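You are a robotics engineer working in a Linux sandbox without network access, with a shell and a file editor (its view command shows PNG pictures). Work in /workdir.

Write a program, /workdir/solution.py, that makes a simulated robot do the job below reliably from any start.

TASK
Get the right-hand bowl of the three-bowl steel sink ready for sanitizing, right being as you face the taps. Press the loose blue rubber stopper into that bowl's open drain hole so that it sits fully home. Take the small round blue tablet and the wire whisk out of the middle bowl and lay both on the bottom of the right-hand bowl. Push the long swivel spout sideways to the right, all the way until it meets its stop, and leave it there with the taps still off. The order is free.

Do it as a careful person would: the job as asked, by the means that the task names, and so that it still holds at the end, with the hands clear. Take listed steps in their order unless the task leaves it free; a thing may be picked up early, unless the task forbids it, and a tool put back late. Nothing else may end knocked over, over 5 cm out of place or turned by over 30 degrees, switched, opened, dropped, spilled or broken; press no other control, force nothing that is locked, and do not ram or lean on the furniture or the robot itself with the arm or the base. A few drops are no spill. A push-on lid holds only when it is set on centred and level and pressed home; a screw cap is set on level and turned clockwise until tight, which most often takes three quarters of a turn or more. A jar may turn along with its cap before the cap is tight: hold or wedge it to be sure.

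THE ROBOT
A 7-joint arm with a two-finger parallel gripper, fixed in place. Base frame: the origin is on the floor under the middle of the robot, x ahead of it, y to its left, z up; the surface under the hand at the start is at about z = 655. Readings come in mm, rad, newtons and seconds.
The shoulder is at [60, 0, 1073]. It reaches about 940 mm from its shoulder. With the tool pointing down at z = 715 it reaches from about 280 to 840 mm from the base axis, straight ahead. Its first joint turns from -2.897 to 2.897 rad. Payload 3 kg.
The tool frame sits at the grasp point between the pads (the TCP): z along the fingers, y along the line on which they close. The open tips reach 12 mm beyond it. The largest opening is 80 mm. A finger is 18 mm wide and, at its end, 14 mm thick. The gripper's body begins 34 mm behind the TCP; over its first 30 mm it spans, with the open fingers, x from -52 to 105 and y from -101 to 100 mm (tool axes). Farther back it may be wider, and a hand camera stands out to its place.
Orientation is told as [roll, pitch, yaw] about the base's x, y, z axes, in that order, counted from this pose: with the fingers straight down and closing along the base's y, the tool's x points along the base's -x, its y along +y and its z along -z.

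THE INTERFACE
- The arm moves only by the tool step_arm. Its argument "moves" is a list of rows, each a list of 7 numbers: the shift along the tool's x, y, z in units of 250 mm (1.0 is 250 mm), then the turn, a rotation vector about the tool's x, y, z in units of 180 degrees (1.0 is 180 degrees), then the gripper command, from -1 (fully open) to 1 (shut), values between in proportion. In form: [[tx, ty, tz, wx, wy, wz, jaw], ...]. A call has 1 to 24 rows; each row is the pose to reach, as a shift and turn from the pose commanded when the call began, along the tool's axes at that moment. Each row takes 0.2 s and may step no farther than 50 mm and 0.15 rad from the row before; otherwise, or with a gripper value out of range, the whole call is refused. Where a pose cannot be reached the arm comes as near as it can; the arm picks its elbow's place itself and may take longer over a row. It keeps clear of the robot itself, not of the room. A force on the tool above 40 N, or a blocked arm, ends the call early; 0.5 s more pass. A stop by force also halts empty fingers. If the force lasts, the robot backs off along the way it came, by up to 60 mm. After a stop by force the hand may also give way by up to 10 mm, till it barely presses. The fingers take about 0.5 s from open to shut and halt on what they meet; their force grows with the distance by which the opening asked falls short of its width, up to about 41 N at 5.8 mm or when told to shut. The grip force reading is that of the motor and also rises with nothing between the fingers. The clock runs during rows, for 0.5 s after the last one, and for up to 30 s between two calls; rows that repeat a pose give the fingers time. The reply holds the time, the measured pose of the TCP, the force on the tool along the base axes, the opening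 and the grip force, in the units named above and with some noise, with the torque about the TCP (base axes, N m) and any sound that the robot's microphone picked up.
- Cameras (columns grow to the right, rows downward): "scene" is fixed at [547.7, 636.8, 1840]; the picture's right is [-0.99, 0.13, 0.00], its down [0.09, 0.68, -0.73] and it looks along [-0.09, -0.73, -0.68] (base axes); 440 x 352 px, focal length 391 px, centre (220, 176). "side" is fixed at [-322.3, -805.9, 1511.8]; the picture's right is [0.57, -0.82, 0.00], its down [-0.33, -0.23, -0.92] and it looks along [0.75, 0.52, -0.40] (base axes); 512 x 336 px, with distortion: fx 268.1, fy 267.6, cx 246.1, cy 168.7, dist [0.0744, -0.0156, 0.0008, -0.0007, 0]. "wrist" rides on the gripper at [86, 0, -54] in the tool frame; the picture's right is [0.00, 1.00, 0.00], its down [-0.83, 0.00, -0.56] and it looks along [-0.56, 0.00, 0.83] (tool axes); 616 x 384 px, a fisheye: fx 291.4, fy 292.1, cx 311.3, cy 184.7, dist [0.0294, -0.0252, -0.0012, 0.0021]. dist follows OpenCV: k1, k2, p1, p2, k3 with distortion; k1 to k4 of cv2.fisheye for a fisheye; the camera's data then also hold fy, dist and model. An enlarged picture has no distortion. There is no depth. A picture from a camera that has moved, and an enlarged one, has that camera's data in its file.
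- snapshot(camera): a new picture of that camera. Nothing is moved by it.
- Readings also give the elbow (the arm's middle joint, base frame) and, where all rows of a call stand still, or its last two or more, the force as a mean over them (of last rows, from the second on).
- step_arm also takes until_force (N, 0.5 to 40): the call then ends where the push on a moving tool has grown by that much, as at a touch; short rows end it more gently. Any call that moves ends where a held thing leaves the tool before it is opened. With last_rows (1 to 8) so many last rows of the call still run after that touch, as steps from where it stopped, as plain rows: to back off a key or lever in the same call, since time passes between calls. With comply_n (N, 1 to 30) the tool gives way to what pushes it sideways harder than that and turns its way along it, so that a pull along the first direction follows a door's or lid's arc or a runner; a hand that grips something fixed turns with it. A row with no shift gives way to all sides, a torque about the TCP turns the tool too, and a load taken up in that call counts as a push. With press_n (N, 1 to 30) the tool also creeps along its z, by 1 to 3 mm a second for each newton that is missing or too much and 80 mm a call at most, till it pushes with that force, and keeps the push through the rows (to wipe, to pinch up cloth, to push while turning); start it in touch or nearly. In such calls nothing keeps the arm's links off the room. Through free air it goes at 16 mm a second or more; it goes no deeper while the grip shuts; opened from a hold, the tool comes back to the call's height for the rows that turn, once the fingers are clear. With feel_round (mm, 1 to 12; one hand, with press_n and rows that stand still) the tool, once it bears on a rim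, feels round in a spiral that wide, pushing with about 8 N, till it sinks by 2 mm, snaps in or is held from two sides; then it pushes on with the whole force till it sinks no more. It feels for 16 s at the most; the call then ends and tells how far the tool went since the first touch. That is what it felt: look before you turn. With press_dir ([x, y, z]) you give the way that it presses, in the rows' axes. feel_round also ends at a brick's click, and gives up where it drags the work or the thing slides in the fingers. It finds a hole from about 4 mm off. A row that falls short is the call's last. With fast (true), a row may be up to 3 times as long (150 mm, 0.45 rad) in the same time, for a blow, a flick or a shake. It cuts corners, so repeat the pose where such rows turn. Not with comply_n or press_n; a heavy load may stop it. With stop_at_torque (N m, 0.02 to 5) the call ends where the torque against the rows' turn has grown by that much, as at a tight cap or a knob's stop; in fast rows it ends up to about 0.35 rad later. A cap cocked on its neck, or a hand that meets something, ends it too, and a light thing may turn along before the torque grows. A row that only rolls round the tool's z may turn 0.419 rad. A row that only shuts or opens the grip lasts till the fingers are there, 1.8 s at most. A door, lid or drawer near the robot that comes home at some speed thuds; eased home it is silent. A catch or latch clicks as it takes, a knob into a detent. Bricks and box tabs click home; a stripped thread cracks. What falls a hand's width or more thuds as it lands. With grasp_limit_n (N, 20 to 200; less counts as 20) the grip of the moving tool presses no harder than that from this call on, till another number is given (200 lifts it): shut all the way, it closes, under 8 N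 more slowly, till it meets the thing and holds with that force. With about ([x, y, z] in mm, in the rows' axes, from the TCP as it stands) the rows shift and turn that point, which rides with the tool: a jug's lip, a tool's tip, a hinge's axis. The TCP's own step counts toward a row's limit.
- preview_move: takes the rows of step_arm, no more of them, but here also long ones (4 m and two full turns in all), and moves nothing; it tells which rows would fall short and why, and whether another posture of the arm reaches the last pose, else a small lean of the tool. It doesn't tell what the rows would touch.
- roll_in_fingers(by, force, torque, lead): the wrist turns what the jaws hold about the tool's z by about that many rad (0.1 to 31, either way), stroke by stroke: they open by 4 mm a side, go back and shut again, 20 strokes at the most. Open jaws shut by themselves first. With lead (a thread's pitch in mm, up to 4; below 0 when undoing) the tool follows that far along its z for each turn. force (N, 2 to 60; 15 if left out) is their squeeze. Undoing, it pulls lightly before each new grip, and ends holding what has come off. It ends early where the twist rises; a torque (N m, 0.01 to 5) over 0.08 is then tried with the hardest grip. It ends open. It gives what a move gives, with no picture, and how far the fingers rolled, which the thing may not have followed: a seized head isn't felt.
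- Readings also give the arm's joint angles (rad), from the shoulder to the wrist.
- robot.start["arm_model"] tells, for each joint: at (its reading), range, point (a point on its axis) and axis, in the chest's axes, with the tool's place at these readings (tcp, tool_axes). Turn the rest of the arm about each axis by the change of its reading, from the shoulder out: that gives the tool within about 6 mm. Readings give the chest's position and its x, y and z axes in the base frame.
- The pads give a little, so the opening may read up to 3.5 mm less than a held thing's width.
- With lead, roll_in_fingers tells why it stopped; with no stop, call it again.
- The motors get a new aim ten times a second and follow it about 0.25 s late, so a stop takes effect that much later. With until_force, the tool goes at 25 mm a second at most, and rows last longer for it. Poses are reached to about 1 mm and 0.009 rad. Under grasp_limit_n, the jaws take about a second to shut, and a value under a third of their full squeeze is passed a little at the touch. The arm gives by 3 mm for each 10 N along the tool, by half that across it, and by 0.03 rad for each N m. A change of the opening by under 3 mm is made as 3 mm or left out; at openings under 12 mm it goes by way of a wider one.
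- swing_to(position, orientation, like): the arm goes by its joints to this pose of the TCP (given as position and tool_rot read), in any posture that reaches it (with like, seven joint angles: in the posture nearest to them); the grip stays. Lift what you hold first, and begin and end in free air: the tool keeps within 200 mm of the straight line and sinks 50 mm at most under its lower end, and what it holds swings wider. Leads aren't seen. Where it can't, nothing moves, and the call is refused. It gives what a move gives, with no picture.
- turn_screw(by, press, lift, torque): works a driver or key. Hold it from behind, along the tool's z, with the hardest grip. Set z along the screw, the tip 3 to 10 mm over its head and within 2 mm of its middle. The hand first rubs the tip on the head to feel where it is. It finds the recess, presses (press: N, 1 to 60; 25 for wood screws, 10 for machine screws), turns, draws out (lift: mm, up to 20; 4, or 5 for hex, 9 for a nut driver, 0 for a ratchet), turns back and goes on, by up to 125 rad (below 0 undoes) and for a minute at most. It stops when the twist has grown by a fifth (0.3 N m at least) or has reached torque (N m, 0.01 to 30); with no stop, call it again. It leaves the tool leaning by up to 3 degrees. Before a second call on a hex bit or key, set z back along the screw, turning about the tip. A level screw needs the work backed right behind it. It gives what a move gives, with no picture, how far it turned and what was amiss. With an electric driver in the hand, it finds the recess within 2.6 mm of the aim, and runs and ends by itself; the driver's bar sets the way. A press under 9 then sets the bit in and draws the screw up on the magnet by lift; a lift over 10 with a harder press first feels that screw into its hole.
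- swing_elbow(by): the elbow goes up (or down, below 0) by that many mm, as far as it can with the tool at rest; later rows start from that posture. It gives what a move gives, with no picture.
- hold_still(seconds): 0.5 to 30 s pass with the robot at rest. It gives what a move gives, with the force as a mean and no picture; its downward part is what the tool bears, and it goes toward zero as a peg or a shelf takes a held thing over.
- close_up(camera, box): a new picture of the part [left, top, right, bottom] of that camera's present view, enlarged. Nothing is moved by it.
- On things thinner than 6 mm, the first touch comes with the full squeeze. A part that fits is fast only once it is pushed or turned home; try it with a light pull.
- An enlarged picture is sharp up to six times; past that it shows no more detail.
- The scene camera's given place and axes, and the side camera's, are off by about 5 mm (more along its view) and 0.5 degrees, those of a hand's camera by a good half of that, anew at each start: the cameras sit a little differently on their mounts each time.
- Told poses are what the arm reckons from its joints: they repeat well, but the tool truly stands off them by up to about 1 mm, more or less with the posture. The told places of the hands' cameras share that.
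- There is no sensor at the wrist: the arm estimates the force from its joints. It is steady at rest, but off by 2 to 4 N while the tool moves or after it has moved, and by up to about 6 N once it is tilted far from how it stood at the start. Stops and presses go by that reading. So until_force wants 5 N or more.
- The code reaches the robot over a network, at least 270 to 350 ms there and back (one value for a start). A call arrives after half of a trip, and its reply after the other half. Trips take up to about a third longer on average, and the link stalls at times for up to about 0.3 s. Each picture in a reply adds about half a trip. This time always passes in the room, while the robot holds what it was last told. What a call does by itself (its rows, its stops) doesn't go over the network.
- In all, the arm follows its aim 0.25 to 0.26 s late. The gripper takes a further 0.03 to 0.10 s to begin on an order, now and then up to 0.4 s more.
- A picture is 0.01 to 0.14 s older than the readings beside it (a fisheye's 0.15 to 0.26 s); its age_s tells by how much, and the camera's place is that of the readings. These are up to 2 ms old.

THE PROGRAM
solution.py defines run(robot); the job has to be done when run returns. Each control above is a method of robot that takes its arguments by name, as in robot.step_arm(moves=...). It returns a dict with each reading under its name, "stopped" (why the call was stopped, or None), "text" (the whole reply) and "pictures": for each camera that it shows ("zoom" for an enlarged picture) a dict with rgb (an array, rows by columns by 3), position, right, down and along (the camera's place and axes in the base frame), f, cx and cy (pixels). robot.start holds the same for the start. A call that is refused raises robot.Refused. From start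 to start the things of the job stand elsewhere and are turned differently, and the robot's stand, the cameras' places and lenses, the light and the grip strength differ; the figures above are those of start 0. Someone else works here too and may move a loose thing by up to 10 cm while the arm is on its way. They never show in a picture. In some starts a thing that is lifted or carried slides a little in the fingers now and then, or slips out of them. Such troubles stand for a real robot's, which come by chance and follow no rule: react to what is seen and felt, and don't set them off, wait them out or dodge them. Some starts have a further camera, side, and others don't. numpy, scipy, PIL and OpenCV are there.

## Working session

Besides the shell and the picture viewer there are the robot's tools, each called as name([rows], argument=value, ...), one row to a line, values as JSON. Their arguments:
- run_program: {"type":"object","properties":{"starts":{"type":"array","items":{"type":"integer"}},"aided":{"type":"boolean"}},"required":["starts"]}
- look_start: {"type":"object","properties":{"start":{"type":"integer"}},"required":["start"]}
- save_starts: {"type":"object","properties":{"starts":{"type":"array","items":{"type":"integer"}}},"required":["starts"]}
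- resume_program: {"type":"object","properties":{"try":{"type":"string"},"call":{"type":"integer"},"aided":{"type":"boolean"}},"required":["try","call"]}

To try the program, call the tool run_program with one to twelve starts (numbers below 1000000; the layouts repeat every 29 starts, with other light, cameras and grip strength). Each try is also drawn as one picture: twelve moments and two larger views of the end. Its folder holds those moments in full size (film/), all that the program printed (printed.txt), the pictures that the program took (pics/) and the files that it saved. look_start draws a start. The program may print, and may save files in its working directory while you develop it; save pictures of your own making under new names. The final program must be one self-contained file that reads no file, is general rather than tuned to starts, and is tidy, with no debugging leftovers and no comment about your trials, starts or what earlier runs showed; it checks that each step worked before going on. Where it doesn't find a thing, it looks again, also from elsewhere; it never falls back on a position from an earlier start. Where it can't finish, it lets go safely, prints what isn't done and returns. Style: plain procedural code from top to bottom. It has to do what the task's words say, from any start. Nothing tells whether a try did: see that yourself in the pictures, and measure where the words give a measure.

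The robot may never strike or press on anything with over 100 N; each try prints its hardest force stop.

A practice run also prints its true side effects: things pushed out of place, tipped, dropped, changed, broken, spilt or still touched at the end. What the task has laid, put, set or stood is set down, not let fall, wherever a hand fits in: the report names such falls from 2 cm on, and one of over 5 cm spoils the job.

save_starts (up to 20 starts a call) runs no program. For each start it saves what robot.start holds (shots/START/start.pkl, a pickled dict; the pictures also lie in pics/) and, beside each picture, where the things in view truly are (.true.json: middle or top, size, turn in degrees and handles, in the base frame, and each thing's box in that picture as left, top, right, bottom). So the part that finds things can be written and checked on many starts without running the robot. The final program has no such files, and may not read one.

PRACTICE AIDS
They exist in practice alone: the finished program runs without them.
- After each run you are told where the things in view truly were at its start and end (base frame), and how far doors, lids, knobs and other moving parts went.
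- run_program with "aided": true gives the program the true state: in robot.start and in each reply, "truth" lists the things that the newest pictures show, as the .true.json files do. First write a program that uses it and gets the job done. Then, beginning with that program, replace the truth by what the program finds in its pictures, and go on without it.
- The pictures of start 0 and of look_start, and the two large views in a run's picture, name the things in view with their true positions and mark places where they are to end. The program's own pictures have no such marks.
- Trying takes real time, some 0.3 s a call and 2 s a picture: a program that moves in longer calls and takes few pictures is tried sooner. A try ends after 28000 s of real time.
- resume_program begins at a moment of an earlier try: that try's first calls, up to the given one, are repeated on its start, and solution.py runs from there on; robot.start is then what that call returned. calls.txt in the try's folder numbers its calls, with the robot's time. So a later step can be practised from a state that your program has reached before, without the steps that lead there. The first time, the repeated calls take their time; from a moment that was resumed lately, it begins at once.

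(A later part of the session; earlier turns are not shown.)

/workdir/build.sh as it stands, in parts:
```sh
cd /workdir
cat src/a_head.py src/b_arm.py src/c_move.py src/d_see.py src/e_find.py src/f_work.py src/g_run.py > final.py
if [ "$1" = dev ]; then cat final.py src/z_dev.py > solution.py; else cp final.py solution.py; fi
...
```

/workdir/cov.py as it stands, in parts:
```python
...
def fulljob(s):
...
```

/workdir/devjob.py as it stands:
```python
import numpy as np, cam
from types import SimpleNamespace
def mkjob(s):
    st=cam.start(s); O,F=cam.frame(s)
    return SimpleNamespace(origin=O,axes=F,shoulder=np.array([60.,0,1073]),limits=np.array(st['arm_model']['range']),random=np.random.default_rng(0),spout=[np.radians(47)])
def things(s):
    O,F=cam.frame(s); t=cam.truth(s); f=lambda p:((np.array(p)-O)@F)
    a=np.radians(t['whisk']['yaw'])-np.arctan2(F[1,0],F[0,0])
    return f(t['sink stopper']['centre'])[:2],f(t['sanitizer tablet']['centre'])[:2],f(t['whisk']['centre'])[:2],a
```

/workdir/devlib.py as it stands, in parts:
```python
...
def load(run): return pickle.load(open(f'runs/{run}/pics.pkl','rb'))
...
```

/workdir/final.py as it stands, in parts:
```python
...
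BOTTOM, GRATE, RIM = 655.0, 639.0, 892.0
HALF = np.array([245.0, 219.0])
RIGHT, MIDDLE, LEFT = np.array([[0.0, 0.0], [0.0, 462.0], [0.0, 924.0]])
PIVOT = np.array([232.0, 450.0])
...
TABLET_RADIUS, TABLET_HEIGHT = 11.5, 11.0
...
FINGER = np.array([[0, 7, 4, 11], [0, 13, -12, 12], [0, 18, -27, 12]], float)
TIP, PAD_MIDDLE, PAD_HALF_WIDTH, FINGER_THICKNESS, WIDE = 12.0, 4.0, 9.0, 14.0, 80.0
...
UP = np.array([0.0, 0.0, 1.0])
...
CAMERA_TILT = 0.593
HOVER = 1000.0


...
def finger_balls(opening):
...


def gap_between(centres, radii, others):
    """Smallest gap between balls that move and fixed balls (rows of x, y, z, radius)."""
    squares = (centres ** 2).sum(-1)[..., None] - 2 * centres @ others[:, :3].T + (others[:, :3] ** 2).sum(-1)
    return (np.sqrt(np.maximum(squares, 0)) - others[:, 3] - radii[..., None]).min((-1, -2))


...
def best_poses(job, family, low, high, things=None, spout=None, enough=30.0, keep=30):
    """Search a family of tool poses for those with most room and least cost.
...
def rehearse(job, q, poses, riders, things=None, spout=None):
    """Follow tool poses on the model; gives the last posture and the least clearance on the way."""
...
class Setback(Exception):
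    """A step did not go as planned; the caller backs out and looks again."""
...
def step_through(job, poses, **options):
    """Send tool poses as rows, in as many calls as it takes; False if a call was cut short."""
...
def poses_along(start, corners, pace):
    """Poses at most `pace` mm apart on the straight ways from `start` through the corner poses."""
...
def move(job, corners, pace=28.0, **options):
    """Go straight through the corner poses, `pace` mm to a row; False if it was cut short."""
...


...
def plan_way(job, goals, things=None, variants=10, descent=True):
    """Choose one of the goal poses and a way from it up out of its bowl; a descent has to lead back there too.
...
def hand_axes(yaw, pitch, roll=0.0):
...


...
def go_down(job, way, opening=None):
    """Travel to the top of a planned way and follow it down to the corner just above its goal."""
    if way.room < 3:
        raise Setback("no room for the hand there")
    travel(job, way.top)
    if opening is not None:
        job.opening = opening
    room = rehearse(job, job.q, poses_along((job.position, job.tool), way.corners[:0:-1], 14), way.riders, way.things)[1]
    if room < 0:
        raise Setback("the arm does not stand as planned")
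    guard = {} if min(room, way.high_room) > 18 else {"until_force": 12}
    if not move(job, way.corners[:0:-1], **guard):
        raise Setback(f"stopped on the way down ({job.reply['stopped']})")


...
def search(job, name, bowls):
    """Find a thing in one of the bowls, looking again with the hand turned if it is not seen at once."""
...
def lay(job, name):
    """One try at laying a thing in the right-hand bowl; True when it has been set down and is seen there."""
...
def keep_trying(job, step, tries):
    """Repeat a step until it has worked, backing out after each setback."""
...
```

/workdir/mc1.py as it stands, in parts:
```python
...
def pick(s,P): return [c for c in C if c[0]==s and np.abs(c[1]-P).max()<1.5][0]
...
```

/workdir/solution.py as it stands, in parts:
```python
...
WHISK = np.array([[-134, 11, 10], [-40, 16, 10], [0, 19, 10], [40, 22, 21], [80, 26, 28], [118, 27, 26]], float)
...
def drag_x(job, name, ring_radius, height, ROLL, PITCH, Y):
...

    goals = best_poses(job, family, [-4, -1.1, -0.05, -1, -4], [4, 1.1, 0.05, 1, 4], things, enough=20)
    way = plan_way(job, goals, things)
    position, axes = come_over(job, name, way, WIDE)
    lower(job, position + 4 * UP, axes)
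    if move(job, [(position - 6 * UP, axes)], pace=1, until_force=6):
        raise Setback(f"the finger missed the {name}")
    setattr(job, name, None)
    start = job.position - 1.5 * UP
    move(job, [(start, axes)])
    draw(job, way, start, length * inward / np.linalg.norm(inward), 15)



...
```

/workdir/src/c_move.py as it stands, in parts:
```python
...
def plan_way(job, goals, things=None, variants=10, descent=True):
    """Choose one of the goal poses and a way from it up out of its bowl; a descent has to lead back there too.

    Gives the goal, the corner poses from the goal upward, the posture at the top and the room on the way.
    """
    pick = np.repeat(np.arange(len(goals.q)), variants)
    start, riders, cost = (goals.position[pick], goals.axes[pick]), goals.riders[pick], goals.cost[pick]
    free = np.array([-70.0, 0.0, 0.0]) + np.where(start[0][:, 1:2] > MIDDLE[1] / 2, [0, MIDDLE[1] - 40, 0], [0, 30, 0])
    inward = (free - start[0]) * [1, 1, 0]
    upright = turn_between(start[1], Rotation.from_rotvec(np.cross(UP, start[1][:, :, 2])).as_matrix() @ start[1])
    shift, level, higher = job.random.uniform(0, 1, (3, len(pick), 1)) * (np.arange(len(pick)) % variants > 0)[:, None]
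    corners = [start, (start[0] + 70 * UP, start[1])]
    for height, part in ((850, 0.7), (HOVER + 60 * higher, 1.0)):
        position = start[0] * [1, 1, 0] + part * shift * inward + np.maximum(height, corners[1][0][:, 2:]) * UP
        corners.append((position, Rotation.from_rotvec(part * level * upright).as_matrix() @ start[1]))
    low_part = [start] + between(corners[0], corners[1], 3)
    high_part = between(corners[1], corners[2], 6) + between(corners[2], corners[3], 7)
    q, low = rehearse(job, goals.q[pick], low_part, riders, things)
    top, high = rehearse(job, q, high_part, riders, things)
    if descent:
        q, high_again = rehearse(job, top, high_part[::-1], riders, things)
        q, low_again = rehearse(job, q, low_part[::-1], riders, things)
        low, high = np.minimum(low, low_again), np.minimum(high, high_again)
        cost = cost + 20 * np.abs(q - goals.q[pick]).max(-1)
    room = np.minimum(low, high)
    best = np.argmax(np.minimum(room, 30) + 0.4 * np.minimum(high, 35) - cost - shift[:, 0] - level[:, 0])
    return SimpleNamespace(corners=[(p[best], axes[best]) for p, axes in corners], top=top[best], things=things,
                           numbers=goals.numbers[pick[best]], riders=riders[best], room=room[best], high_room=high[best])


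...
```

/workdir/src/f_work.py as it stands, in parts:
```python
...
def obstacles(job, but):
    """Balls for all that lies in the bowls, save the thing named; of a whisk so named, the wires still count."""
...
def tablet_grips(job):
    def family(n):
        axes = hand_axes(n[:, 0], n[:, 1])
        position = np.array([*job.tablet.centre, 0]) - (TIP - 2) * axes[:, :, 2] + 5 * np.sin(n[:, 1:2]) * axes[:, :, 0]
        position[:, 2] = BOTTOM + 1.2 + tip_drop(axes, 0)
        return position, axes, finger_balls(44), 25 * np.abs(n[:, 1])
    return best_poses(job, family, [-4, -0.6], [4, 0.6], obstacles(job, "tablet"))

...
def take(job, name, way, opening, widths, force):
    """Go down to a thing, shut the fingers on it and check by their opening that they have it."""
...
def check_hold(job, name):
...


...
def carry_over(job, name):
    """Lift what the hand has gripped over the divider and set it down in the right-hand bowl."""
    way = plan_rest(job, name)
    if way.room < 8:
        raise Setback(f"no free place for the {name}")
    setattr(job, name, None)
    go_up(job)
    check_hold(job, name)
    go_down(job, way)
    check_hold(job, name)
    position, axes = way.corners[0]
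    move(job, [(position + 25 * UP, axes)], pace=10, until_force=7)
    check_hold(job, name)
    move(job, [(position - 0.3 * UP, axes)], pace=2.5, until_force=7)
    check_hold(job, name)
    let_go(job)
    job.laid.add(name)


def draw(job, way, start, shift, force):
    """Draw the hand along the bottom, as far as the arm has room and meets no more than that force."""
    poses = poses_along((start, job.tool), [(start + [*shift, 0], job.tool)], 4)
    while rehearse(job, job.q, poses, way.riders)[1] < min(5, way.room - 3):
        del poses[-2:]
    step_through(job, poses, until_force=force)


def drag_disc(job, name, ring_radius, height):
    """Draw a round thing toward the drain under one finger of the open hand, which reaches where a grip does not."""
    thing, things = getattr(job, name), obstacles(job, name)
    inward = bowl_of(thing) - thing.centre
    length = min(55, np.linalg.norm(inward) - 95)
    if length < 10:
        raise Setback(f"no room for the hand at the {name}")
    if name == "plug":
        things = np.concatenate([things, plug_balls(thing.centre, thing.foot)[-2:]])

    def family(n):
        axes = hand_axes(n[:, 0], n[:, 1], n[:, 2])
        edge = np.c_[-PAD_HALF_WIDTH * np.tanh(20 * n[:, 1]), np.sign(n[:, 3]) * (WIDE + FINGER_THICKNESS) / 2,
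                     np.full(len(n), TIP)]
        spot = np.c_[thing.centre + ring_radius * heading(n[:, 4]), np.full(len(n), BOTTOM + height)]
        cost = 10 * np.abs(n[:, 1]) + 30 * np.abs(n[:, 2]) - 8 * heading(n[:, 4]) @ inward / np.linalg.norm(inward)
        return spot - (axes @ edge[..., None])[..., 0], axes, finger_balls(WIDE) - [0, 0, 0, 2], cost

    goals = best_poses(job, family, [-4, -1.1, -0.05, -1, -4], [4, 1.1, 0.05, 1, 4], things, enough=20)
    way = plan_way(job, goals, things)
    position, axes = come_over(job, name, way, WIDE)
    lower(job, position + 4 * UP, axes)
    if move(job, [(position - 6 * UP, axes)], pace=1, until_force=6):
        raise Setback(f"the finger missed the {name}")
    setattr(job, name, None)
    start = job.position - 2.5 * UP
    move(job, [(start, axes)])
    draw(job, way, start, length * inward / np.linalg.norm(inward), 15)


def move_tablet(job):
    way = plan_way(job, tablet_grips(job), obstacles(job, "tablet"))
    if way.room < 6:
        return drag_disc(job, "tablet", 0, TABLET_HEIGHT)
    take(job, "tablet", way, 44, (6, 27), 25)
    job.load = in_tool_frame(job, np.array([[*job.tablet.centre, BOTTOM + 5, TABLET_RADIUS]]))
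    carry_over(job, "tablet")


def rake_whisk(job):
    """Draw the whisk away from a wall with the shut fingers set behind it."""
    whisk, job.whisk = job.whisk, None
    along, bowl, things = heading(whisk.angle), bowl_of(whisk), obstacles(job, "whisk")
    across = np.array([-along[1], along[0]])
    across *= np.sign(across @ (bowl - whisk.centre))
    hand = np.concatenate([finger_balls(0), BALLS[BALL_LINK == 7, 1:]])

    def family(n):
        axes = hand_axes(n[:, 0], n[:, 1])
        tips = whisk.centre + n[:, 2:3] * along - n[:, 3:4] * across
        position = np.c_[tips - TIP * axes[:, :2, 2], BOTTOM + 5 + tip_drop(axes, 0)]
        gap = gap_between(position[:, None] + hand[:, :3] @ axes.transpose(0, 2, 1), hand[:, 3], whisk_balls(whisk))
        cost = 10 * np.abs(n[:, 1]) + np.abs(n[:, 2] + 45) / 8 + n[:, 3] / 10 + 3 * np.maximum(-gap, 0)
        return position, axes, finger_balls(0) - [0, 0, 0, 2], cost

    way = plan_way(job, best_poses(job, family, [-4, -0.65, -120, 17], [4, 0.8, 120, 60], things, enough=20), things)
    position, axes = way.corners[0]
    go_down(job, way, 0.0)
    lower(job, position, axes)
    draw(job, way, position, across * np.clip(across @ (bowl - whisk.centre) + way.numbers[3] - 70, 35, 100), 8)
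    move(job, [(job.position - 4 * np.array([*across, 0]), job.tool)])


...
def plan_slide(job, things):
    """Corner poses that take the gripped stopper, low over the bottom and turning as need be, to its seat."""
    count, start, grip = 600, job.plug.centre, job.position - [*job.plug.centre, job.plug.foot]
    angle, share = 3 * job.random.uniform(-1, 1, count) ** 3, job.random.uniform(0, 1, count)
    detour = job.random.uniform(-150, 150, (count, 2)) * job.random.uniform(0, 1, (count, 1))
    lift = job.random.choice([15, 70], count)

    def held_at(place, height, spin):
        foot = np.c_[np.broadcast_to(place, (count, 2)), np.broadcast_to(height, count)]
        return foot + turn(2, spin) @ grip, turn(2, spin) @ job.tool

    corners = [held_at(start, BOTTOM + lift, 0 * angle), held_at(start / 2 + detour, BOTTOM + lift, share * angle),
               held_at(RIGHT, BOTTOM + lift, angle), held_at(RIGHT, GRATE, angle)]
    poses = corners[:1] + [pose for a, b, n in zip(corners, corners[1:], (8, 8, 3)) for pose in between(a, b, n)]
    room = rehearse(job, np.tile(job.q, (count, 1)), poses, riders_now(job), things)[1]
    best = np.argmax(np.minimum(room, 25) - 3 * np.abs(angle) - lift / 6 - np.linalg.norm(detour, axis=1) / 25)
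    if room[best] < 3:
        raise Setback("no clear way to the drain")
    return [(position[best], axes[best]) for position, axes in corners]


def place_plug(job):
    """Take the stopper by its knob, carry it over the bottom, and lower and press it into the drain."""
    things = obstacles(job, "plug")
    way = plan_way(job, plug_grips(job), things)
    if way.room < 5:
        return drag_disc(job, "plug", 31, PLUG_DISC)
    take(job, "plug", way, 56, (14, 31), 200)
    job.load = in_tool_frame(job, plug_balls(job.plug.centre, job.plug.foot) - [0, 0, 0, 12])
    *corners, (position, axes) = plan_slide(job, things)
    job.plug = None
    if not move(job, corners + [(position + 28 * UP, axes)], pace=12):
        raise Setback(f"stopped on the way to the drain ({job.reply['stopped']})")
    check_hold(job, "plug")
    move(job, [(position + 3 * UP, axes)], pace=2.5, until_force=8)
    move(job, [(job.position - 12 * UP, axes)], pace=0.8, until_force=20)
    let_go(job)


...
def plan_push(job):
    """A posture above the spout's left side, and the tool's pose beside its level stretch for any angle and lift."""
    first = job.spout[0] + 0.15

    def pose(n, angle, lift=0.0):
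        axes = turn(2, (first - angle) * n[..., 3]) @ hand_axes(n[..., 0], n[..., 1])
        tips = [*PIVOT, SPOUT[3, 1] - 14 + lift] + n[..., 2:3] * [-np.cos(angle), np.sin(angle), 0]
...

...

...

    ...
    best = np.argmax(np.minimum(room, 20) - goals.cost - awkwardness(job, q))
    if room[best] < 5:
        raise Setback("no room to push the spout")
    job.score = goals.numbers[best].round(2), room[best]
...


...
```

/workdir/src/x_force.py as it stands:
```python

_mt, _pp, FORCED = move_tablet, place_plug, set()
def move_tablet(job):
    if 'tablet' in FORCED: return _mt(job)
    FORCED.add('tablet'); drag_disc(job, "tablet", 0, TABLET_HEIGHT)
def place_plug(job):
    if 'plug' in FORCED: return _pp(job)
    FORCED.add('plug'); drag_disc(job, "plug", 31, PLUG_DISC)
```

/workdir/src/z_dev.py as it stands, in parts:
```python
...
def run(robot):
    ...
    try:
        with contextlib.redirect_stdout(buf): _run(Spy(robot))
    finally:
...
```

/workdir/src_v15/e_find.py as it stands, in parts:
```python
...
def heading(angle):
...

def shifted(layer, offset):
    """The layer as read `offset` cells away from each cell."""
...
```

```bash
cd /workdir && for s in 65 77; do echo == $s; grep "press\|RESULT\|limit\|way \[.*\..*\..*\..*\..*\.  *.*\] room" runs/018_start$s/log.txt | tr -s ' '| cut -c1-90 | tr '\n' ';'; done
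```

```text
== 65
 press [0.9, 1.3, 5.4];RESULT (0.06, 0.85, 42) 8.0; press [0.4, -0.2, 4.7];RESULT (0, 0.85, 47) 2.0; press [-0.5, 1.4, 5.4];RESULT plug (0.06, 0, 42) 16.0; press [0.3, 1.1, 6.1];RESULT plug (0, 0, 47) 17.0;== 77
 press [-0.6, -0.2, 8.7];RESULT (0.06, 0.85, 42) 21.0; press [1.6, -0.1, 5.5];RESULT (0, 0.85, 47) 22.0; press [0.8, 1.9, 3.0];RESULT (0.06, 0, 42) 21.0; press [1.3, 0.4, 3.6];RESULT (0, 0, 47) 22.0; press [0.0, 2.3, 2.4];RESULT plug (0.06, 0, 42) 16.0; press [-0.2, 1.4, 4.3];RESULT plug (0, 0, 47) 18.0;
```

```bash
cd /workdir && python3 - <<'E'
s=open('src/f_work.py').read()
s=s.replace('drag_disc(job, "tablet", 0, TABLET_HEIGHT)','drag_disc(job, "tablet", -5, TABLET_HEIGHT)')
s=s.replace('start = job.position - 2.5 * UP','start = job.position - 1.5 * UP')
s=s.replace('''def draw(job, way, start, shift, force):
    """Draw the hand along the bottom, as far as the arm has room and meets no more than that force."""
    poses = poses_along((start, job.tool), [(start + [*shift, 0], job.tool)], 4)
    while rehearse(job, job.q, poses, way.riders)[1] < min(5, way.room - 3):
        del poses[-2:]
    step_through(job, poses, until_force=force)
''','''def draw(job, way, start, shift):
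    """Draw the hand along the bottom, as far as the arm has room and nothing holds it back."""
    poses = poses_along((start, job.tool), [(start + [*shift, 0], job.tool)], 2)
    while rehearse(job, job.q, poses[::-4][::-1], way.riders)[1] < min(5, way.room - 3):
        del poses[-4:]
    step_through(job, poses, until_force=12)
''')
s=s.replace("np.linalg.norm(inward), 15)","np.linalg.norm(inward))").replace("- 70, 35, 100), 8)","- 70, 35, 100))")
s=s.replace('''def drag_disc(job, name, ring_radius, height):
    """Draw a round thing toward the drain under one finger of the open hand, which reaches where a grip does not."""''','''def drag_disc(job, name, lead, height):
    """Draw a round thing toward the drain under one finger of the open hand, which reaches where a grip does not.

    The finger bears on it at that height, and if there is room, `lead` mm ahead of its middle.
    """''').replace("thing.centre + ring_radius * heading","thing.centre + lead * heading")
open('src/f_work.py','w').write(s)
E
sh build.sh dev; sed -i 's/"tablet", 0,/"tablet", -5,/' src/x_force.py
cat final.py src/x_force.py src/z_dev.py | sed 's/cost = 10 \* np.abs(n\[:, 1\]) + 30 \* np.abs(n\[:, 2\]) - 8/cost = (40 * np.abs(n[:, 1]-1.0) if name=="tablet" else 10*np.abs(n[:,1])) + 30 * np.abs(n[:, 2]) - 8/' > solution.py
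```

```text
1251 final.py
```

run_program(starts=[65,79,80], aided=true)

```text
start 65: the program ran to its end; ended at 387 s after 144 calls; force stops 0; side effects: none; picture: runs/019_start65/film.png
truly, at the start (base frame, mm): sink stopper middle [149.0, -774.0, 681.0], turned 19.0 degrees; sanitize sink drain top [-4.0, -720.0, 639.0], turned -135.0 degrees; sanitizer tablet middle [156.0, -489.0, 660.0], turned -145.0 degrees; sanitize sink top [-4.0, -720.0, 655.0], turned -135.0 degrees; whisk middle [425.0, -491.0, 682.0], turned 30.0 degrees; sink spout middle [483.0, -396.0, 1142.0], turned to -45.0 degrees (shut -52.0, open 52.0)
truly, at the end (base frame, mm): sink stopper middle [-4.0, -719.0, 665.0], turned 19.0 degrees; sanitize sink drain top [-4.0, -720.0, 639.0], turned -135.0 degrees; sanitizer tablet middle [-97.0, -784.0, 660.0], turned -116.0 degrees; sanitize sink top [-4.0, -720.0, 655.0], turned -135.0 degrees; whisk middle [-85.0, -676.0, 682.0], turned 58.0 degrees; sink spout middle [308.0, -581.0, 1142.0], turned to 52.0 degrees (shut -52.0, open 52.0); cold tap middle [392.0, -651.0, 1057.0], turned to 0.0 degrees (shut 0.0, open 90.0)
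truly, parts that move: sink spout turns from -52 (shut) to 52 (open) degrees: -45 at the start, -45 to 52 on the way, 52 at the end; cold tap turns from 0 (shut) to 90 (open) degrees: 0 at the start, 0 to 0 on the way, 0 at the end; hot tap turns from 0 (shut) to 90 (open) degrees: 0 at the start, 0 to 0 on the way, 0 at the end; presoak button slides from 0 (shut) to 4 (open) mm: -0 at the start, -0 to -0 on the way, -0 at the end; pot soap knob turns from 0 (shut) to 90 (open) degrees: 0 at the start, 0 to 0 on the way, 0 at the end
All done.

start 79: the program ran to its end; ended at 398 s after 144 calls; force stops 0; side effects: none; picture: runs/019_start79/film.png
truly, at the start (base frame, mm): sink stopper middle [761.0, -38.0, 681.0], turned -178.0 degrees; sanitize sink drain top [791.0, 67.0, 639.0], turned -45.0 degrees; sanitizer tablet middle [609.0, 266.0, 660.0], turned 154.0 degrees; sanitize sink top [791.0, 67.0, 655.0], turned -45.0 degrees; whisk middle [607.0, 451.0, 682.0], turned 122.0 degrees; sink spout middle [467.0, 554.0, 1142.0], turned to -45.0 degrees (shut -52.0, open 52.0)
truly, at the end (base frame, mm): sink stopper middle [792.0, 66.0, 665.0], turned -179.0 degrees; sanitize sink drain top [791.0, 67.0, 639.0], turned -45.0 degrees; sanitizer tablet middle [692.0, 17.0, 660.0], turned 4.0 degrees; sanitize sink top [791.0, 67.0, 655.0], turned -45.0 degrees; whisk middle [735.0, -53.0, 682.0], turned 166.0 degrees; sink spout middle [652.0, 379.0, 1142.0], turned to 52.0 degrees (shut -52.0, open 52.0); cold tap middle [722.0, 463.0, 1057.0], turned to 0.0 degrees (shut 0.0, open 90.0)
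truly, parts that move: sink spout turns from -52 (shut) to 52 (open) degrees: -45 at the start, -45 to 52 on the way, 52 at the end; cold tap turns from 0 (shut) to 90 (open) degrees: 0 at the start, 0 to 0 on the way, 0 at the end; hot tap turns from 0 (shut) to 90 (open) degrees: 0 at the start, 0 to 0 on the way, 0 at the end; presoak button slides from 0 (shut) to 4 (open) mm: -0 at the start, -0 to -0 on the way, -0 at the end; pot soap knob turns from 0 (shut) to 90 (open) degrees: 0 at the start, 0 to 0 on the way, 0 at the end
All done.

start 80: the program ran to its end; ended at 420 s after 156 calls; force stops 0; side effects: none; picture: runs/019_start80/film.png
truly, at the start (base frame, mm): sink stopper middle [618.0, -558.0, 681.0], turned 166.0 degrees; sanitize sink drain top [556.0, -462.0, 639.0], turned -90.0 degrees; sanitizer tablet middle [367.0, -35.0, 660.0], turned -43.0 degrees; sanitize sink top [556.0, -462.0, 655.0], turned -90.0 degrees; whisk middle [550.0, 146.0, 682.0], turned -19.0 degrees; sink spout middle [672.0, 111.0, 1142.0], turned to -45.0 degrees (shut -52.0, open 52.0)
truly, at the end (base frame, mm): sink stopper middle [557.0, -464.0, 665.0], turned 162.0 degrees; sanitizer tablet middle [655.0, -411.0, 660.0], turned -148.0 degrees; sanitize sink top [556.0, -462.0, 655.0], turned -90.0 degrees; whisk middle [511.0, -545.0, 682.0], turned -26.0 degrees; sink spout middle [679.0, -143.0, 1142.0], turned to 52.0 degrees (shut -52.0, open 52.0); cold tap middle [788.0, -133.0, 1057.0], turned to 0.0 degrees (shut 0.0, open 90.0)
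truly, parts that move: sink spout turns from -52 (shut) to 52 (open) degrees: -45 at the start, -45 to 52 on the way, 52 at the end; hot tap turns from 0 (shut) to 90 (open) degrees: 0 at the start, 0 to 0 on the way, 0 at the end; cold tap turns from 0 (shut) to 90 (open) degrees: 0 at the start, 0 to 0 on the way, 0 at the end; pot soap knob turns from 0 (shut) to 90 (open) degrees: 0 at the start, 0 to 0 on the way, 0 at the end
All done.
```

```bash
cd /workdir && for s in 65 79 80; do echo == $s; grep -v "swing\|fit\|find whisk" runs/019_start$s/log.txt | grep -B3 -A1 "drag_disc \['tab" | sed 's/stopped in row .*commanded po[a-z ]*/stop /; s/array//g' | tr -s ' '| cut -c1-100; grep -c "leant\|hardest" runs/019_start$s/log.txt; done
```

```text
== 65
 way [ 0.99 0.86 -0. -0.69 1.34] room 20.2 28.6
 find tablet 0.93 seen (([-51., 277.]), 0) true (([-51., 275.]), 660, 0) ('err', ([-0.4, 1.6]), 0.0)
 ! step_arm 171.0 stop [146.8, -443.7, 680.9] [0.1, 1.1, 2.6] 79.8 []
 drag_disc ['tablet'] -> t 179.1 [-74.4 354.4 678.6] 79.8
 find tablet 0.99 seen (([-53., 278.]), 0) true (([-53., 277.]), 660, 0) ('err', ([-0.3, 0.8]), 0.0)
0
== 79
 way [ 1.07 0.96 0. -0.98 1.7 ] room 13.5 25.9
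 find tablet 0.97 seen (([ 12., 269.]), 0) true (([ 12., 270.]), 660, 0) ('err', ([-0.2, -1.7]), 0.0
 ! step_arm 181.9 stop [568.3, 253.3, 680.3] [-1.3, 2.2, 3.7] 79.8 []
 drag_disc ['tablet'] -> t 190.2 [-30. 344.7 678.8] 79.8
 find tablet 0.98 seen (([ 7., 270.]), 0) true (([ 8., 271.]), 660, 0) ('err', ([-0.8, -0.6]), 0.0)
0
== 80
 find tablet 0.9 seen (([-191., 425.]), 0) true (([-189., 426.]), 660, 0) ('err', ([-1.4, -0.4]), 0.
 ! step_arm 172.7 stop [393.8, -70.7, 679.6] [0.0, 2.9, -0.6] 79.6 []
 ! step_arm 175.0 stop [395.3, -70.9, 679.8] [0.0, 2.3, -0.9] 79.6 []
 drag_disc ['tablet'] -> t 175.0 [-160.8 390. 679.8] 79.6
 find tablet 0.98 seen (([-189., 428.]), 0) true (([-189., 426.]), 660, 0) ('err', ([0.4, 2.1]), 0.0
0
```

```bash
cd /workdir && cat > cov3.py <<'E'
from cov import *
def fb(opening):
    one = FINGER + np.multiply.outer(np.asarray(opening,float)/2, [[0, 1, 0, 0]])
    return np.concatenate([one, one * [1, -1, 1, 1]],-2)
def grips(job,off,pmax,roll,narrow):
    def family(n):
        axes = hand_axes(n[:, 0], n[:, 1],n[:,3])
        position = np.array([*job.tablet.centre, 0]) - (TIP - 2) * axes[:, :, 2] + 5 * np.sin(n[:, 1:2]) * axes[:, :, 0]+n[:,2:3]*axes[:,:,1]
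        opening=np.maximum(narrow,32+2*np.abs(n[:,2]))
        position[:, 2] = BOTTOM + 1.2 + np.abs(axes[:,2,0])*9+np.abs(axes[:,2,2])*12+np.abs(axes[:,2,1])*(opening/2+14)
        return position, axes, fb(opening)-[0,0,0,2], 15 * np.abs(n[:, 1])+np.abs(n[:,2])/5
    return best_poses(job, family, [-4, -0.65,-off,-roll], [4, pmax,off,roll], obstacles(job, "tablet"),enough=20)
def ev2(a):
    name,s,c,r=a; job=fulljob(s); job.tablet.centre=c
    job.plug=SimpleNamespace(centre=RIGHT,foot=GRATE)
    W=[plan_way(job,grips(job,*k),obstacles(job,name)) for k in ((0,.9,0,36),(24,.9,0,36))]
    return '%d %s %.0f -> '%(s,(c-MIDDLE).round().astype(int),r)+' ; '.join('%.0f %s'%(w.room,w.numbers.round(2)[:3]) for w in W)
if __name__=='__main__':
    res=pickle.load(open('cov.pkl','rb'))
    C=[('tablet',*x) for x in res['tablet'] if x[2]<6]+[('tablet',16,np.array([-176,271.]),-12),('tablet',0,np.array([-200,290.]),-12),('tablet',0,np.array([-220,462.]),-12),('tablet',13,np.array([-220,400.]),-12)]
    with Pool(2) as p: print('\n'.join(p.map(ev2,C)))
E
python3 cov3.py
```

```text
5 [-179 -147] 4 -> 14 [0.76 0.79 0.  ] ; 14 [0.67 0.78 7.5 ]
12 [-203 -171] -25 -> -7 [0.75 0.88 0.  ] ; -6 [0.76 0.9  0.12]
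12 [-201 -156] -8 -> 2 [0.69 0.89 0.  ] ; 3 [0.64 0.9  5.86]
13 [-182 -179] -15 -> -1 [0.9 0.9 0. ] ; -2 [0.92 0.87 0.33]
15 [-166 -156] -6 -> 16 [0.87 0.76 0.  ] ; 15 [0.85 0.77 3.16]
15 [-212 -137] -0 -> 8 [0.51 0.9  0.  ] ; 8 [0.41 0.89 7.74]
15 [-206 -145] -3 -> 6 [0.59 0.9  0.  ] ; 5 [0.5  0.83 7.03]
16 [-120 -197] -8 -> 5 [-1.75 -0.58  0.  ] ; 6 [ 1.19  0.89 17.23]
19 [-142 -194] -9 -> 6 [1.15 0.9  0.  ] ; 5 [-1.87 -0.57  5.84]
20 [-156 -163] 1 -> 14 [0.95 0.81 0.  ] ; 14 [0.91 0.81 1.38]
20 [-131 -196] -10 -> 3 [1.2 0.9 0. ] ; 6 [1.15 0.9  9.91]
21 [  70 -185] 3 -> 10 [-1.25 -0.53  0.  ] ; 14 [-1.53 -0.51 24.  ]
16 [-176 -191] -12 -> -1 [1.02 0.9  0.  ] ; 1 [ 1.08  0.9  -7.78]
0 [-200 -172] -12 -> -6 [0.78 0.9  0.  ] ; -4 [ 0.66  0.9  13.4 ]
0 [-220    0] -12 -> 9 [-3.17 -0.57  0.  ] ; 9 [-3.21 -0.57 -5.27]
13 [-220  -62] -12 -> 9 [ 3.16 -0.58  0.  ] ; 9 [-3.26 -0.57 -3.68]
```

```bash
cd /workdir && python3 - <<'E'
s=open('src/f_work.py').read()
s=s.replace('''        return position, axes, finger_balls(44), 25 * np.abs(n[:, 1])
    return best_poses(job, family, [-4, -0.6], [4, 0.6], obstacles(job, "tablet"))''','''        return position, axes, finger_balls(38) - [0, 0, 0, 2], 25 * np.abs(n[:, 1]) + 60 * np.maximum(n[:, 1] - 0.6, 0) ** 2
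    return best_poses(job, family, [-4, -0.65], [4, 0.9], obstacles(job, "tablet"))''')
s=s.replace('''    if way.room < 6:
        return drag_disc(job, "tablet", -5, TABLET_HEIGHT)
    take(job, "tablet", way, 44,''','''    if way.room < 3:
        return drag_disc(job, "tablet", 0, TABLET_HEIGHT)
    take(job, "tablet", way, 38,''')
open('src/f_work.py','w').write(s)
E
sh build.sh dev; cat > src/x_force.py <<'E'

def experiments(job):
    search(job,'plug',[RIGHT])
    keep_trying(job,lambda job: lay(job,'tablet'),3)
    raise StopIteration
seat_plug=experiments
E
cat final.py src/x_force.py src/z_dev.py | sed 's/, \[-4, -0.65\], \[4, 0.9\], obstacles(job, "tablet")/, [-4, 0.87], [4, 0.9], obstacles(job, "tablet")/; s/contextlib.redirect_stdout(buf):/contextlib.redirect_stdout(buf), contextlib.suppress(StopIteration):/' > solution.py; grep -c "0.87" solution.py
```

```text
1251 final.py
1
```

run_program(starts=[65,79,80,73], aided=true)

```text
start 65: the program ran to its end; ended at 118 s after 46 calls; force stops 0; side effects: none; picture: runs/020_start65/film.png
truly, at the start (base frame, mm): sink stopper middle [149.0, -774.0, 681.0], turned 19.0 degrees; sanitize sink drain top [-4.0, -720.0, 639.0], turned -135.0 degrees; sanitizer tablet middle [156.0, -489.0, 660.0], turned -145.0 degrees; sanitize sink top [-4.0, -720.0, 655.0], turned -135.0 degrees; whisk middle [425.0, -491.0, 682.0], turned 30.0 degrees; sink spout middle [483.0, -396.0, 1142.0], turned to -45.0 degrees (shut -52.0, open 52.0)
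truly, at the end (base frame, mm): sink stopper middle [149.0, -774.0, 681.0], turned 19.0 degrees; sanitize sink drain top [-4.0, -720.0, 639.0], turned -135.0 degrees; sanitizer tablet middle [90.0, -650.0, 660.0], turned 1.0 degrees; sanitize sink top [-4.0, -720.0, 655.0], turned -135.0 degrees; whisk middle [425.0, -491.0, 682.0], turned 30.0 degrees; sink spout middle [483.0, -396.0, 1142.0], turned to -45.0 degrees (shut -52.0, open 52.0)
truly, parts that move: sink spout turns from -52 (shut) to 52 (open) degrees: -45 at the start, -45 to -45 on the way, -45 at the end; cold tap turns from 0 (shut) to 90 (open) degrees: 0 at the start, 0 to 0 on the way, 0 at the end; hot tap turns from 0 (shut) to 90 (open) degrees: 0 at the start, 0 to 0 on the way, 0 at the end; presoak button slides from 0 (shut) to 4 (open) mm: -0 at the start, -0 to -0 on the way, -0 at the end

start 79: the program ran to its end; ended at 121 s after 46 calls; force stops 0; side effects: none; picture: runs/020_start79/film.png
truly, at the start (base frame, mm): sink stopper middle [761.0, -38.0, 681.0], turned -178.0 degrees; sanitize sink drain top [791.0, 67.0, 639.0], turned -45.0 degrees; sanitizer tablet middle [609.0, 266.0, 660.0], turned 154.0 degrees; sanitize sink top [791.0, 67.0, 655.0], turned -45.0 degrees; whisk middle [607.0, 451.0, 682.0], turned 122.0 degrees; sink spout middle [467.0, 554.0, 1142.0], turned to -45.0 degrees (shut -52.0, open 52.0)
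truly, at the end (base frame, mm): sink stopper middle [761.0, -38.0, 681.0], turned -178.0 degrees; sanitize sink drain top [791.0, 67.0, 639.0], turned -45.0 degrees; sanitizer tablet middle [689.0, 117.0, 660.0], turned -50.0 degrees; sanitize sink top [791.0, 67.0, 655.0], turned -45.0 degrees; whisk middle [607.0, 451.0, 682.0], turned 122.0 degrees; sink spout middle [467.0, 554.0, 1142.0], turned to -45.0 degrees (shut -52.0, open 52.0)
truly, parts that move: sink spout turns from -52 (shut) to 52 (open) degrees: -45 at the start, -45 to -45 on the way, -45 at the end; cold tap turns from 0 (shut) to 90 (open) degrees: 0 at the start, 0 to 0 on the way, 0 at the end; hot tap turns from 0 (shut) to 90 (open) degrees: 0 at the start, 0 to 0 on the way, 0 at the end; presoak button slides from 0 (shut) to 4 (open) mm: -0 at the start, -0 to -0 on the way, -0 at the end

start 80: the program ran to its end; ended at 112 s after 48 calls; force stops 0; side effects: none; picture: runs/020_start80/film.png
truly, at the start (base frame, mm): sink stopper middle [618.0, -558.0, 681.0], turned 166.0 degrees; sanitize sink drain top [556.0, -462.0, 639.0], turned -90.0 degrees; sanitizer tablet middle [367.0, -35.0, 660.0], turned -43.0 degrees; sanitize sink top [556.0, -462.0, 655.0], turned -90.0 degrees; whisk middle [550.0, 146.0, 682.0], turned -19.0 degrees; sink spout middle [672.0, 111.0, 1142.0], turned to -45.0 degrees (shut -52.0, open 52.0)
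truly, at the end (base frame, mm): sink stopper middle [618.0, -558.0, 681.0], turned 166.0 degrees; sanitize sink drain top [556.0, -462.0, 639.0], turned -90.0 degrees; sanitizer tablet middle [665.0, -445.0, 660.0], turned 180.0 degrees; sanitize sink top [556.0, -462.0, 655.0], turned -90.0 degrees; whisk middle [550.0, 146.0, 682.0], turned -19.0 degrees; sink spout middle [672.0, 111.0, 1142.0], turned to -45.0 degrees (shut -52.0, open 52.0)
truly, parts that move: sink spout turns from -52 (shut) to 52 (open) degrees: -45 at the start, -45 to -45 on the way, -45 at the end; hot tap turns from 0 (shut) to 90 (open) degrees: 0 at the start, 0 to 0 on the way, 0 at the end; cold tap turns from 0 (shut) to 90 (open) degrees: 0 at the start, 0 to 0 on the way, 0 at the end

start 73: the program ran to its end; ended at 106 s after 47 calls; force stops 0; side effects: none; picture: runs/020_start73/film.png
truly, at the start (base frame, mm): sink stopper middle [379.0, -593.0, 681.0], turned 102.0 degrees; sanitize sink drain top [506.0, -512.0, 639.0], turned -90.0 degrees; sanitizer tablet middle [359.0, -150.0, 660.0], turned -5.0 degrees; sanitize sink top [506.0, -512.0, 655.0], turned -90.0 degrees; whisk middle [650.0, -102.0, 682.0], turned -104.0 degrees; sink spout middle [622.0, 61.0, 1142.0], turned to -45.0 degrees (shut -52.0, open 52.0)
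truly, at the end (base frame, mm): sink stopper middle [379.0, -593.0, 681.0], turned 102.0 degrees; sanitize sink drain top [506.0, -512.0, 639.0], turned -90.0 degrees; sanitizer tablet middle [515.0, -390.0, 660.0], turned -156.0 degrees; sanitize sink top [506.0, -512.0, 655.0], turned -90.0 degrees; whisk middle [650.0, -102.0, 682.0], turned -104.0 degrees; sink spout middle [622.0, 61.0, 1142.0], turned to -45.0 degrees (shut -52.0, open 52.0); presoak button middle [641.0, -788.0, 1218.0], slid to -0.0 (shut 0.0, open 4.0)
truly, parts that move: sink spout turns from -52 (shut) to 52 (open) degrees: -45 at the start, -45 to -45 on the way, -45 at the end; cold tap turns from 0 (shut) to 90 (open) degrees: 0 at the start, 0 to 0 on the way, 0 at the end; hot tap turns from 0 (shut) to 90 (open) degrees: 0 at the start, 0 to 0 on the way, 0 at the end; presoak button slides from 0 (shut) to 4 (open) mm: -0 at the start, -0 to -0 on the way, -0 at the end
```

```bash
cd /workdir && for s in 65 79 80 73; do echo == $s; grep -v "swing\|fit\|find whisk\|find plug" runs/020_start$s/log.txt | sed -n '7,30p' | sed 's/stopped in row .*commanded po[a-z ]*/stop /; s/array//g' | tr -s ' '| cut -c1-100; done
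```

```text
== 65
 find tablet 0.98 seen (([-51., 278.]), 0) true (([-51., 275.]), 660, 0) ('err', ([0.1, 2.5]), 0.0)
 way [1.45 0.87] room 9.9 28.6
 find tablet 0.98 seen (([-50., 277.]), 0) true (([-51., 275.]), 660, 0) ('err', ([0.2, 1.4]), 0.0)
 take ['tablet'] -> t 86.0 [-50.4 281.5 671. ] 21.5
 way [ 13.8 110.82 -3.74] room 10.3 58.0
 carry_over ['tablet'] -> t 108.8 [ 13.5 110.4 669.8] 37.5
 find tablet 0.99 seen (([ 18., 116.]), 0) true (([ 17., 115.]), 660, 0) ('err', ([0.8, 1.4]), 0.0)
== 79
 find tablet 0.98 seen (([ 13., 270.]), 0) true (([ 12., 270.]), 660, 0) ('err', ([ 1.5, -0.4]), 0.0
 way [1.66 0.89] room 8.6 24.0
 find tablet 0.98 seen (([ 13., 269.]), 0) true (([ 12., 270.]), 660, 0) ('err', ([ 1.3, -1.8]), 0.0
 take ['tablet'] -> t 88.7 [ 12.4 273.7 670.7] 21.7
 way [-37.89 104.25 2.71] room 8.4 65.8
 ! step_arm 109.1 stop [691.0, 113.1, 676.2] [-3.4, -0.6, -1.9] 21.3 []
 carry_over ['tablet'] -> t 110.8 [-38.1 104.3 676.2] 38.4
 find tablet 0.99 seen (([-36., 107.]), 0) true (([-37., 108.]), 660, 0) ('err', ([ 0.9, -1.3]), 0.0
== 80
 find tablet 0.98 seen (([-189., 427.]), 0) true (([-189., 426.]), 660, 0) ('err', ([0.3, 1.6]), 0.0
 way [-0.09 0.87] room 9.9 35.5
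 find tablet 0.98 seen (([-191., 427.]), 0) true (([-189., 426.]), 660, 0) ('err', ([-1.9, 1.1]), 0.
 take ['tablet'] -> t 78.9 [-185.5 426.9 671.2] 21.6
 way [107.1 14.73 4. ] room 10.7 60.2
 carry_over ['tablet'] -> t 101.7 [107.7 13.6 672.8] 38.5
 find tablet 0.99 seen (([109., 17.]), 0) true (([110., 17.]), 660, 0) ('err', ([-1.1, 0.5]), 0.0)
== 73
 find tablet 0.98 seen (([-148., 363.]), 0) true (([-148., 361.]), 660, 0) ('err', ([0.2, 1.7]), 0.0
 way [0.48 0.87] room 9.9 43.3
 find tablet 0.97 seen (([-148., 362.]), 0) true (([-148., 361.]), 660, 0) ('err', ([-0.3, 1.2]), 0.
 take ['tablet'] -> t 76.0 [-144.1 363.7 670.5] 21.7
 way [ 6.48 117.24 3.65] room 9.9 63.6
 carry_over ['tablet'] -> t 95.7 [ 6.7 117.1 670.7] 37.8
 find tablet 0.99 seen (([ 9., 122.]), 0) true (([ 8., 121.]), 660, 0) ('err', ([0.8, 1.3]), 0.0)
```

```bash
cd /workdir && python3 - <<'E'
s=open('src/f_work.py').read()
s=s.replace('''    if way.room < 8:
        raise Setback(f"no free place for the {name}")''','''    if way.room < LEAST_ROOM:
        raise Setback(f"no free place for the {name}")''')
s=s.replace('''    move(job, [(position + 25 * UP, axes)], pace=10, until_force=7)
    check_hold(job, name)
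    move(job, [(position - 0.3 * UP, axes)], pace=2.5, until_force=7)
    check_hold(job, name)
''','''    move(job, [(position + 25 * UP, axes)], pace=10, until_force=7)
    for _ in range(3):
        if job.position[2] > position[2] + 3:
            check_hold(job, name)
            move(job, [(position - 0.3 * UP, axes)], pace=2.5, until_force=7)
    check_hold(job, name)
''')
s=s.replace('''    if way.room < 3:
        return drag_disc(job, "tablet"''','''    if way.room < LEAST_ROOM:
        return drag_disc(job, "tablet"''').replace('''    if way.room < 5:
        return drag_disc(job, "plug"''','''    if way.room < 2 * LEAST_ROOM:
        return drag_disc(job, "plug"''').replace("    if room[best] < 3:\n","    if room[best] < LEAST_ROOM:\n").replace("    if room[best] < 5:\n","    if room[best] < LEAST_ROOM:\n")
s=s.replace('''        return position, axes, finger_balls(38) - [0, 0, 0, 2], 25 * np.abs(n[:, 1]) + 60 * np.maximum(n[:, 1] - 0.6, 0) ** 2
''','''        return position, axes, slim_fingers(38), 25 * np.abs(n[:, 1]) + 60 * np.maximum(n[:, 1] - 0.6, 0) ** 2
''').replace("finger_balls(WIDE) - [0, 0, 0, 2]","slim_fingers(WIDE)").replace("finger_balls(0) - [0, 0, 0, 2]","slim_fingers(0)")
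open('src/f_work.py','w').write(s)
s=open('src/b_arm.py').read()
s=s.replace('''def gap_between''','''def slim_fingers(opening):
    """The fingers without their margin, for slow and guarded work next to a wall."""
    return finger_balls(opening) - [0, 0, 0, 2]


def gap_between''')
open('src/b_arm.py','w').write(s)
s=open('src/c_move.py').read().replace("if way.room < 3:","if way.room < LEAST_ROOM:")
open('src/c_move.py','w').write(s)
s=open('src/a_head.py').read()
s=s.replace("RIGHT, MIDDLE, LEFT = np.array([[0.0, 0.0], [0.0, 462.0], [0.0, 924.0]])","RIGHT, MIDDLE = np.array([[0.0, 0.0], [0.0, 462.0]])")
s=s.replace("HOVER = 1000.0\n","\n# The height from which the hand goes down into a bowl, and the least gap that a planned move must leave.\nHOVER, LEAST_ROOM = 1000.0, 3.0\n")
open('src/a_head.py','w').write(s)
open('build.sh','w').write('''cd /workdir
cat src/a_head.py src/b_arm.py src/c_move.py src/d_see.py src/e_find.py src/f_work.py src/g_run.py > final.py
if [ "$1" = dev ]; then cat final.py src/z_dev.py > solution.py; else grep -v "job.score" final.py > solution.py; fi
python3 -c "import ast;ast.parse(open('solution.py').read())"; wc -l solution.py
''')
E
sh build.sh; awk 'length>120{print FNR": "$0}' solution.py; python3 - <<'E'
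import ast,re
src=open('/workdir/solution.py').read(); t=ast.parse(src)
names=[n.id for n in ast.walk(t) if isinstance(n,ast.Name) and isinstance(n.ctx,ast.Load)]
for n in t.body:
    defs=[n.name] if isinstance(n,(ast.FunctionDef,ast.ClassDef)) else [x.id for x in ast.walk(n) if isinstance(x,ast.Name) and isinstance(x.ctx,ast.Store)] if isinstance(n,ast.Assign) else []
    for d in defs:
        if d not in names: print('unused',d)
    if isinstance(n,ast.FunctionDef):
        st={x.id for x in ast.walk(n) if isinstance(x,ast.Name) and isinstance(x.ctx,ast.Store)}|{a.arg for x in ast.walk(n) if isinstance(x,ast.arguments) for a in x.args}
        ld={x.id for x in ast.walk(n) if isinstance(x,ast.Name) and isinstance(x.ctx,ast.Load)}
        if st-ld-{'_'}: print(n.name,st-ld)
E
```

```text
1255 solution.py
387:                            numbers=goals.numbers[pick[best]], riders=riders[best], room=room[best], high_room=high[best])
411:     room = rehearse(job, job.q, poses_along((job.position, job.tool), way.corners[:0:-1], 14), way.riders, way.things)[1]
557:     slope = np.nan_to_num((shifted(layer, (1, 0)) - shifted(layer, (-1, 0))) + 1j * (shifted(layer, (0, 1)) - shifted(layer, (0, -1))))
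563:     """Lay the sink's rims and its three dark drains, the left one red, over the pictures; True if one fit stands out."""
893:         middle = np.c_[job.whisk.centre + n[:, 3:4] * heading(job.whisk.angle), BOTTOM + np.interp(n[:, 3], *WHISK.T[:2])]
unused run
```

```bash
cd /workdir && python3 - <<'E'
def sub(f,a,b):
    s=open(f).read(); assert a in s,(f,a); open(f,'w').write(s.replace(a,b))
sub('src/c_move.py','''    return SimpleNamespace(corners=[(p[best], axes[best]) for p, axes in corners], top=top[best], things=things,
                           numbers=goals.numbers[pick[best]], riders=riders[best], room=room[best], high_room=high[best])''','''    return SimpleNamespace(corners=[(p[best], axes[best]) for p, axes in corners], top=top[best], room=room[best],
                           high_room=high[best], numbers=goals.numbers[pick[best]], riders=riders[best], things=things)''')
sub('src/c_move.py','''    room = rehearse(job, job.q, poses_along((job.position, job.tool), way.corners[:0:-1], 14), way.riders, way.things)[1]
''','''    poses = poses_along((job.position, job.tool), way.corners[:0:-1], 14)
    room = rehearse(job, job.q, poses, way.riders, way.things)[1]
''')
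sub('src/e_find.py','''    slope = np.nan_to_num((shifted(layer, (1, 0)) - shifted(layer, (-1, 0))) + 1j * (shifted(layer, (0, 1)) - shifted(layer, (0, -1))))
''','''    right, left, below, above = (shifted(layer, offset) for offset in ((1, 0), (-1, 0), (0, 1), (0, -1)))
    slope = np.nan_to_num(right - left + 1j * (below - above))
''')
sub('src/e_find.py',"Lay the sink's rims and its three dark drains, the left one red, over the pictures; True if one fit stands out.","Fit the sink's rims and its three dark drains, the left one red, to the pictures; True if one fit stands out.")
sub('src/f_work.py','''        middle = np.c_[job.whisk.centre + n[:, 3:4] * heading(job.whisk.angle), BOTTOM + np.interp(n[:, 3], *WHISK.T[:2])]
''','''        height = BOTTOM + np.interp(n[:, 3], *WHISK.T[:2])
        middle = np.c_[job.whisk.centre + n[:, 3:4] * heading(job.whisk.angle), height]
''')
E
sh build.sh; awk 'length>120{print FNR": "$0}' solution.py; python3 dry.py 7 11
```

```text
1258 solution.py
7 [-464  554] P[146  70] T[ -50 -186] W[141   3] 74 t276 cpu25 worst 14  All done. {}
11 [-546  412] P[166 -38] T[  92 -118] W[193 -30] 252 t325 cpu32 worst 6 (182, [220, 424, 745]) All done. {'no room for the hand there': 1}
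2 of 2
```

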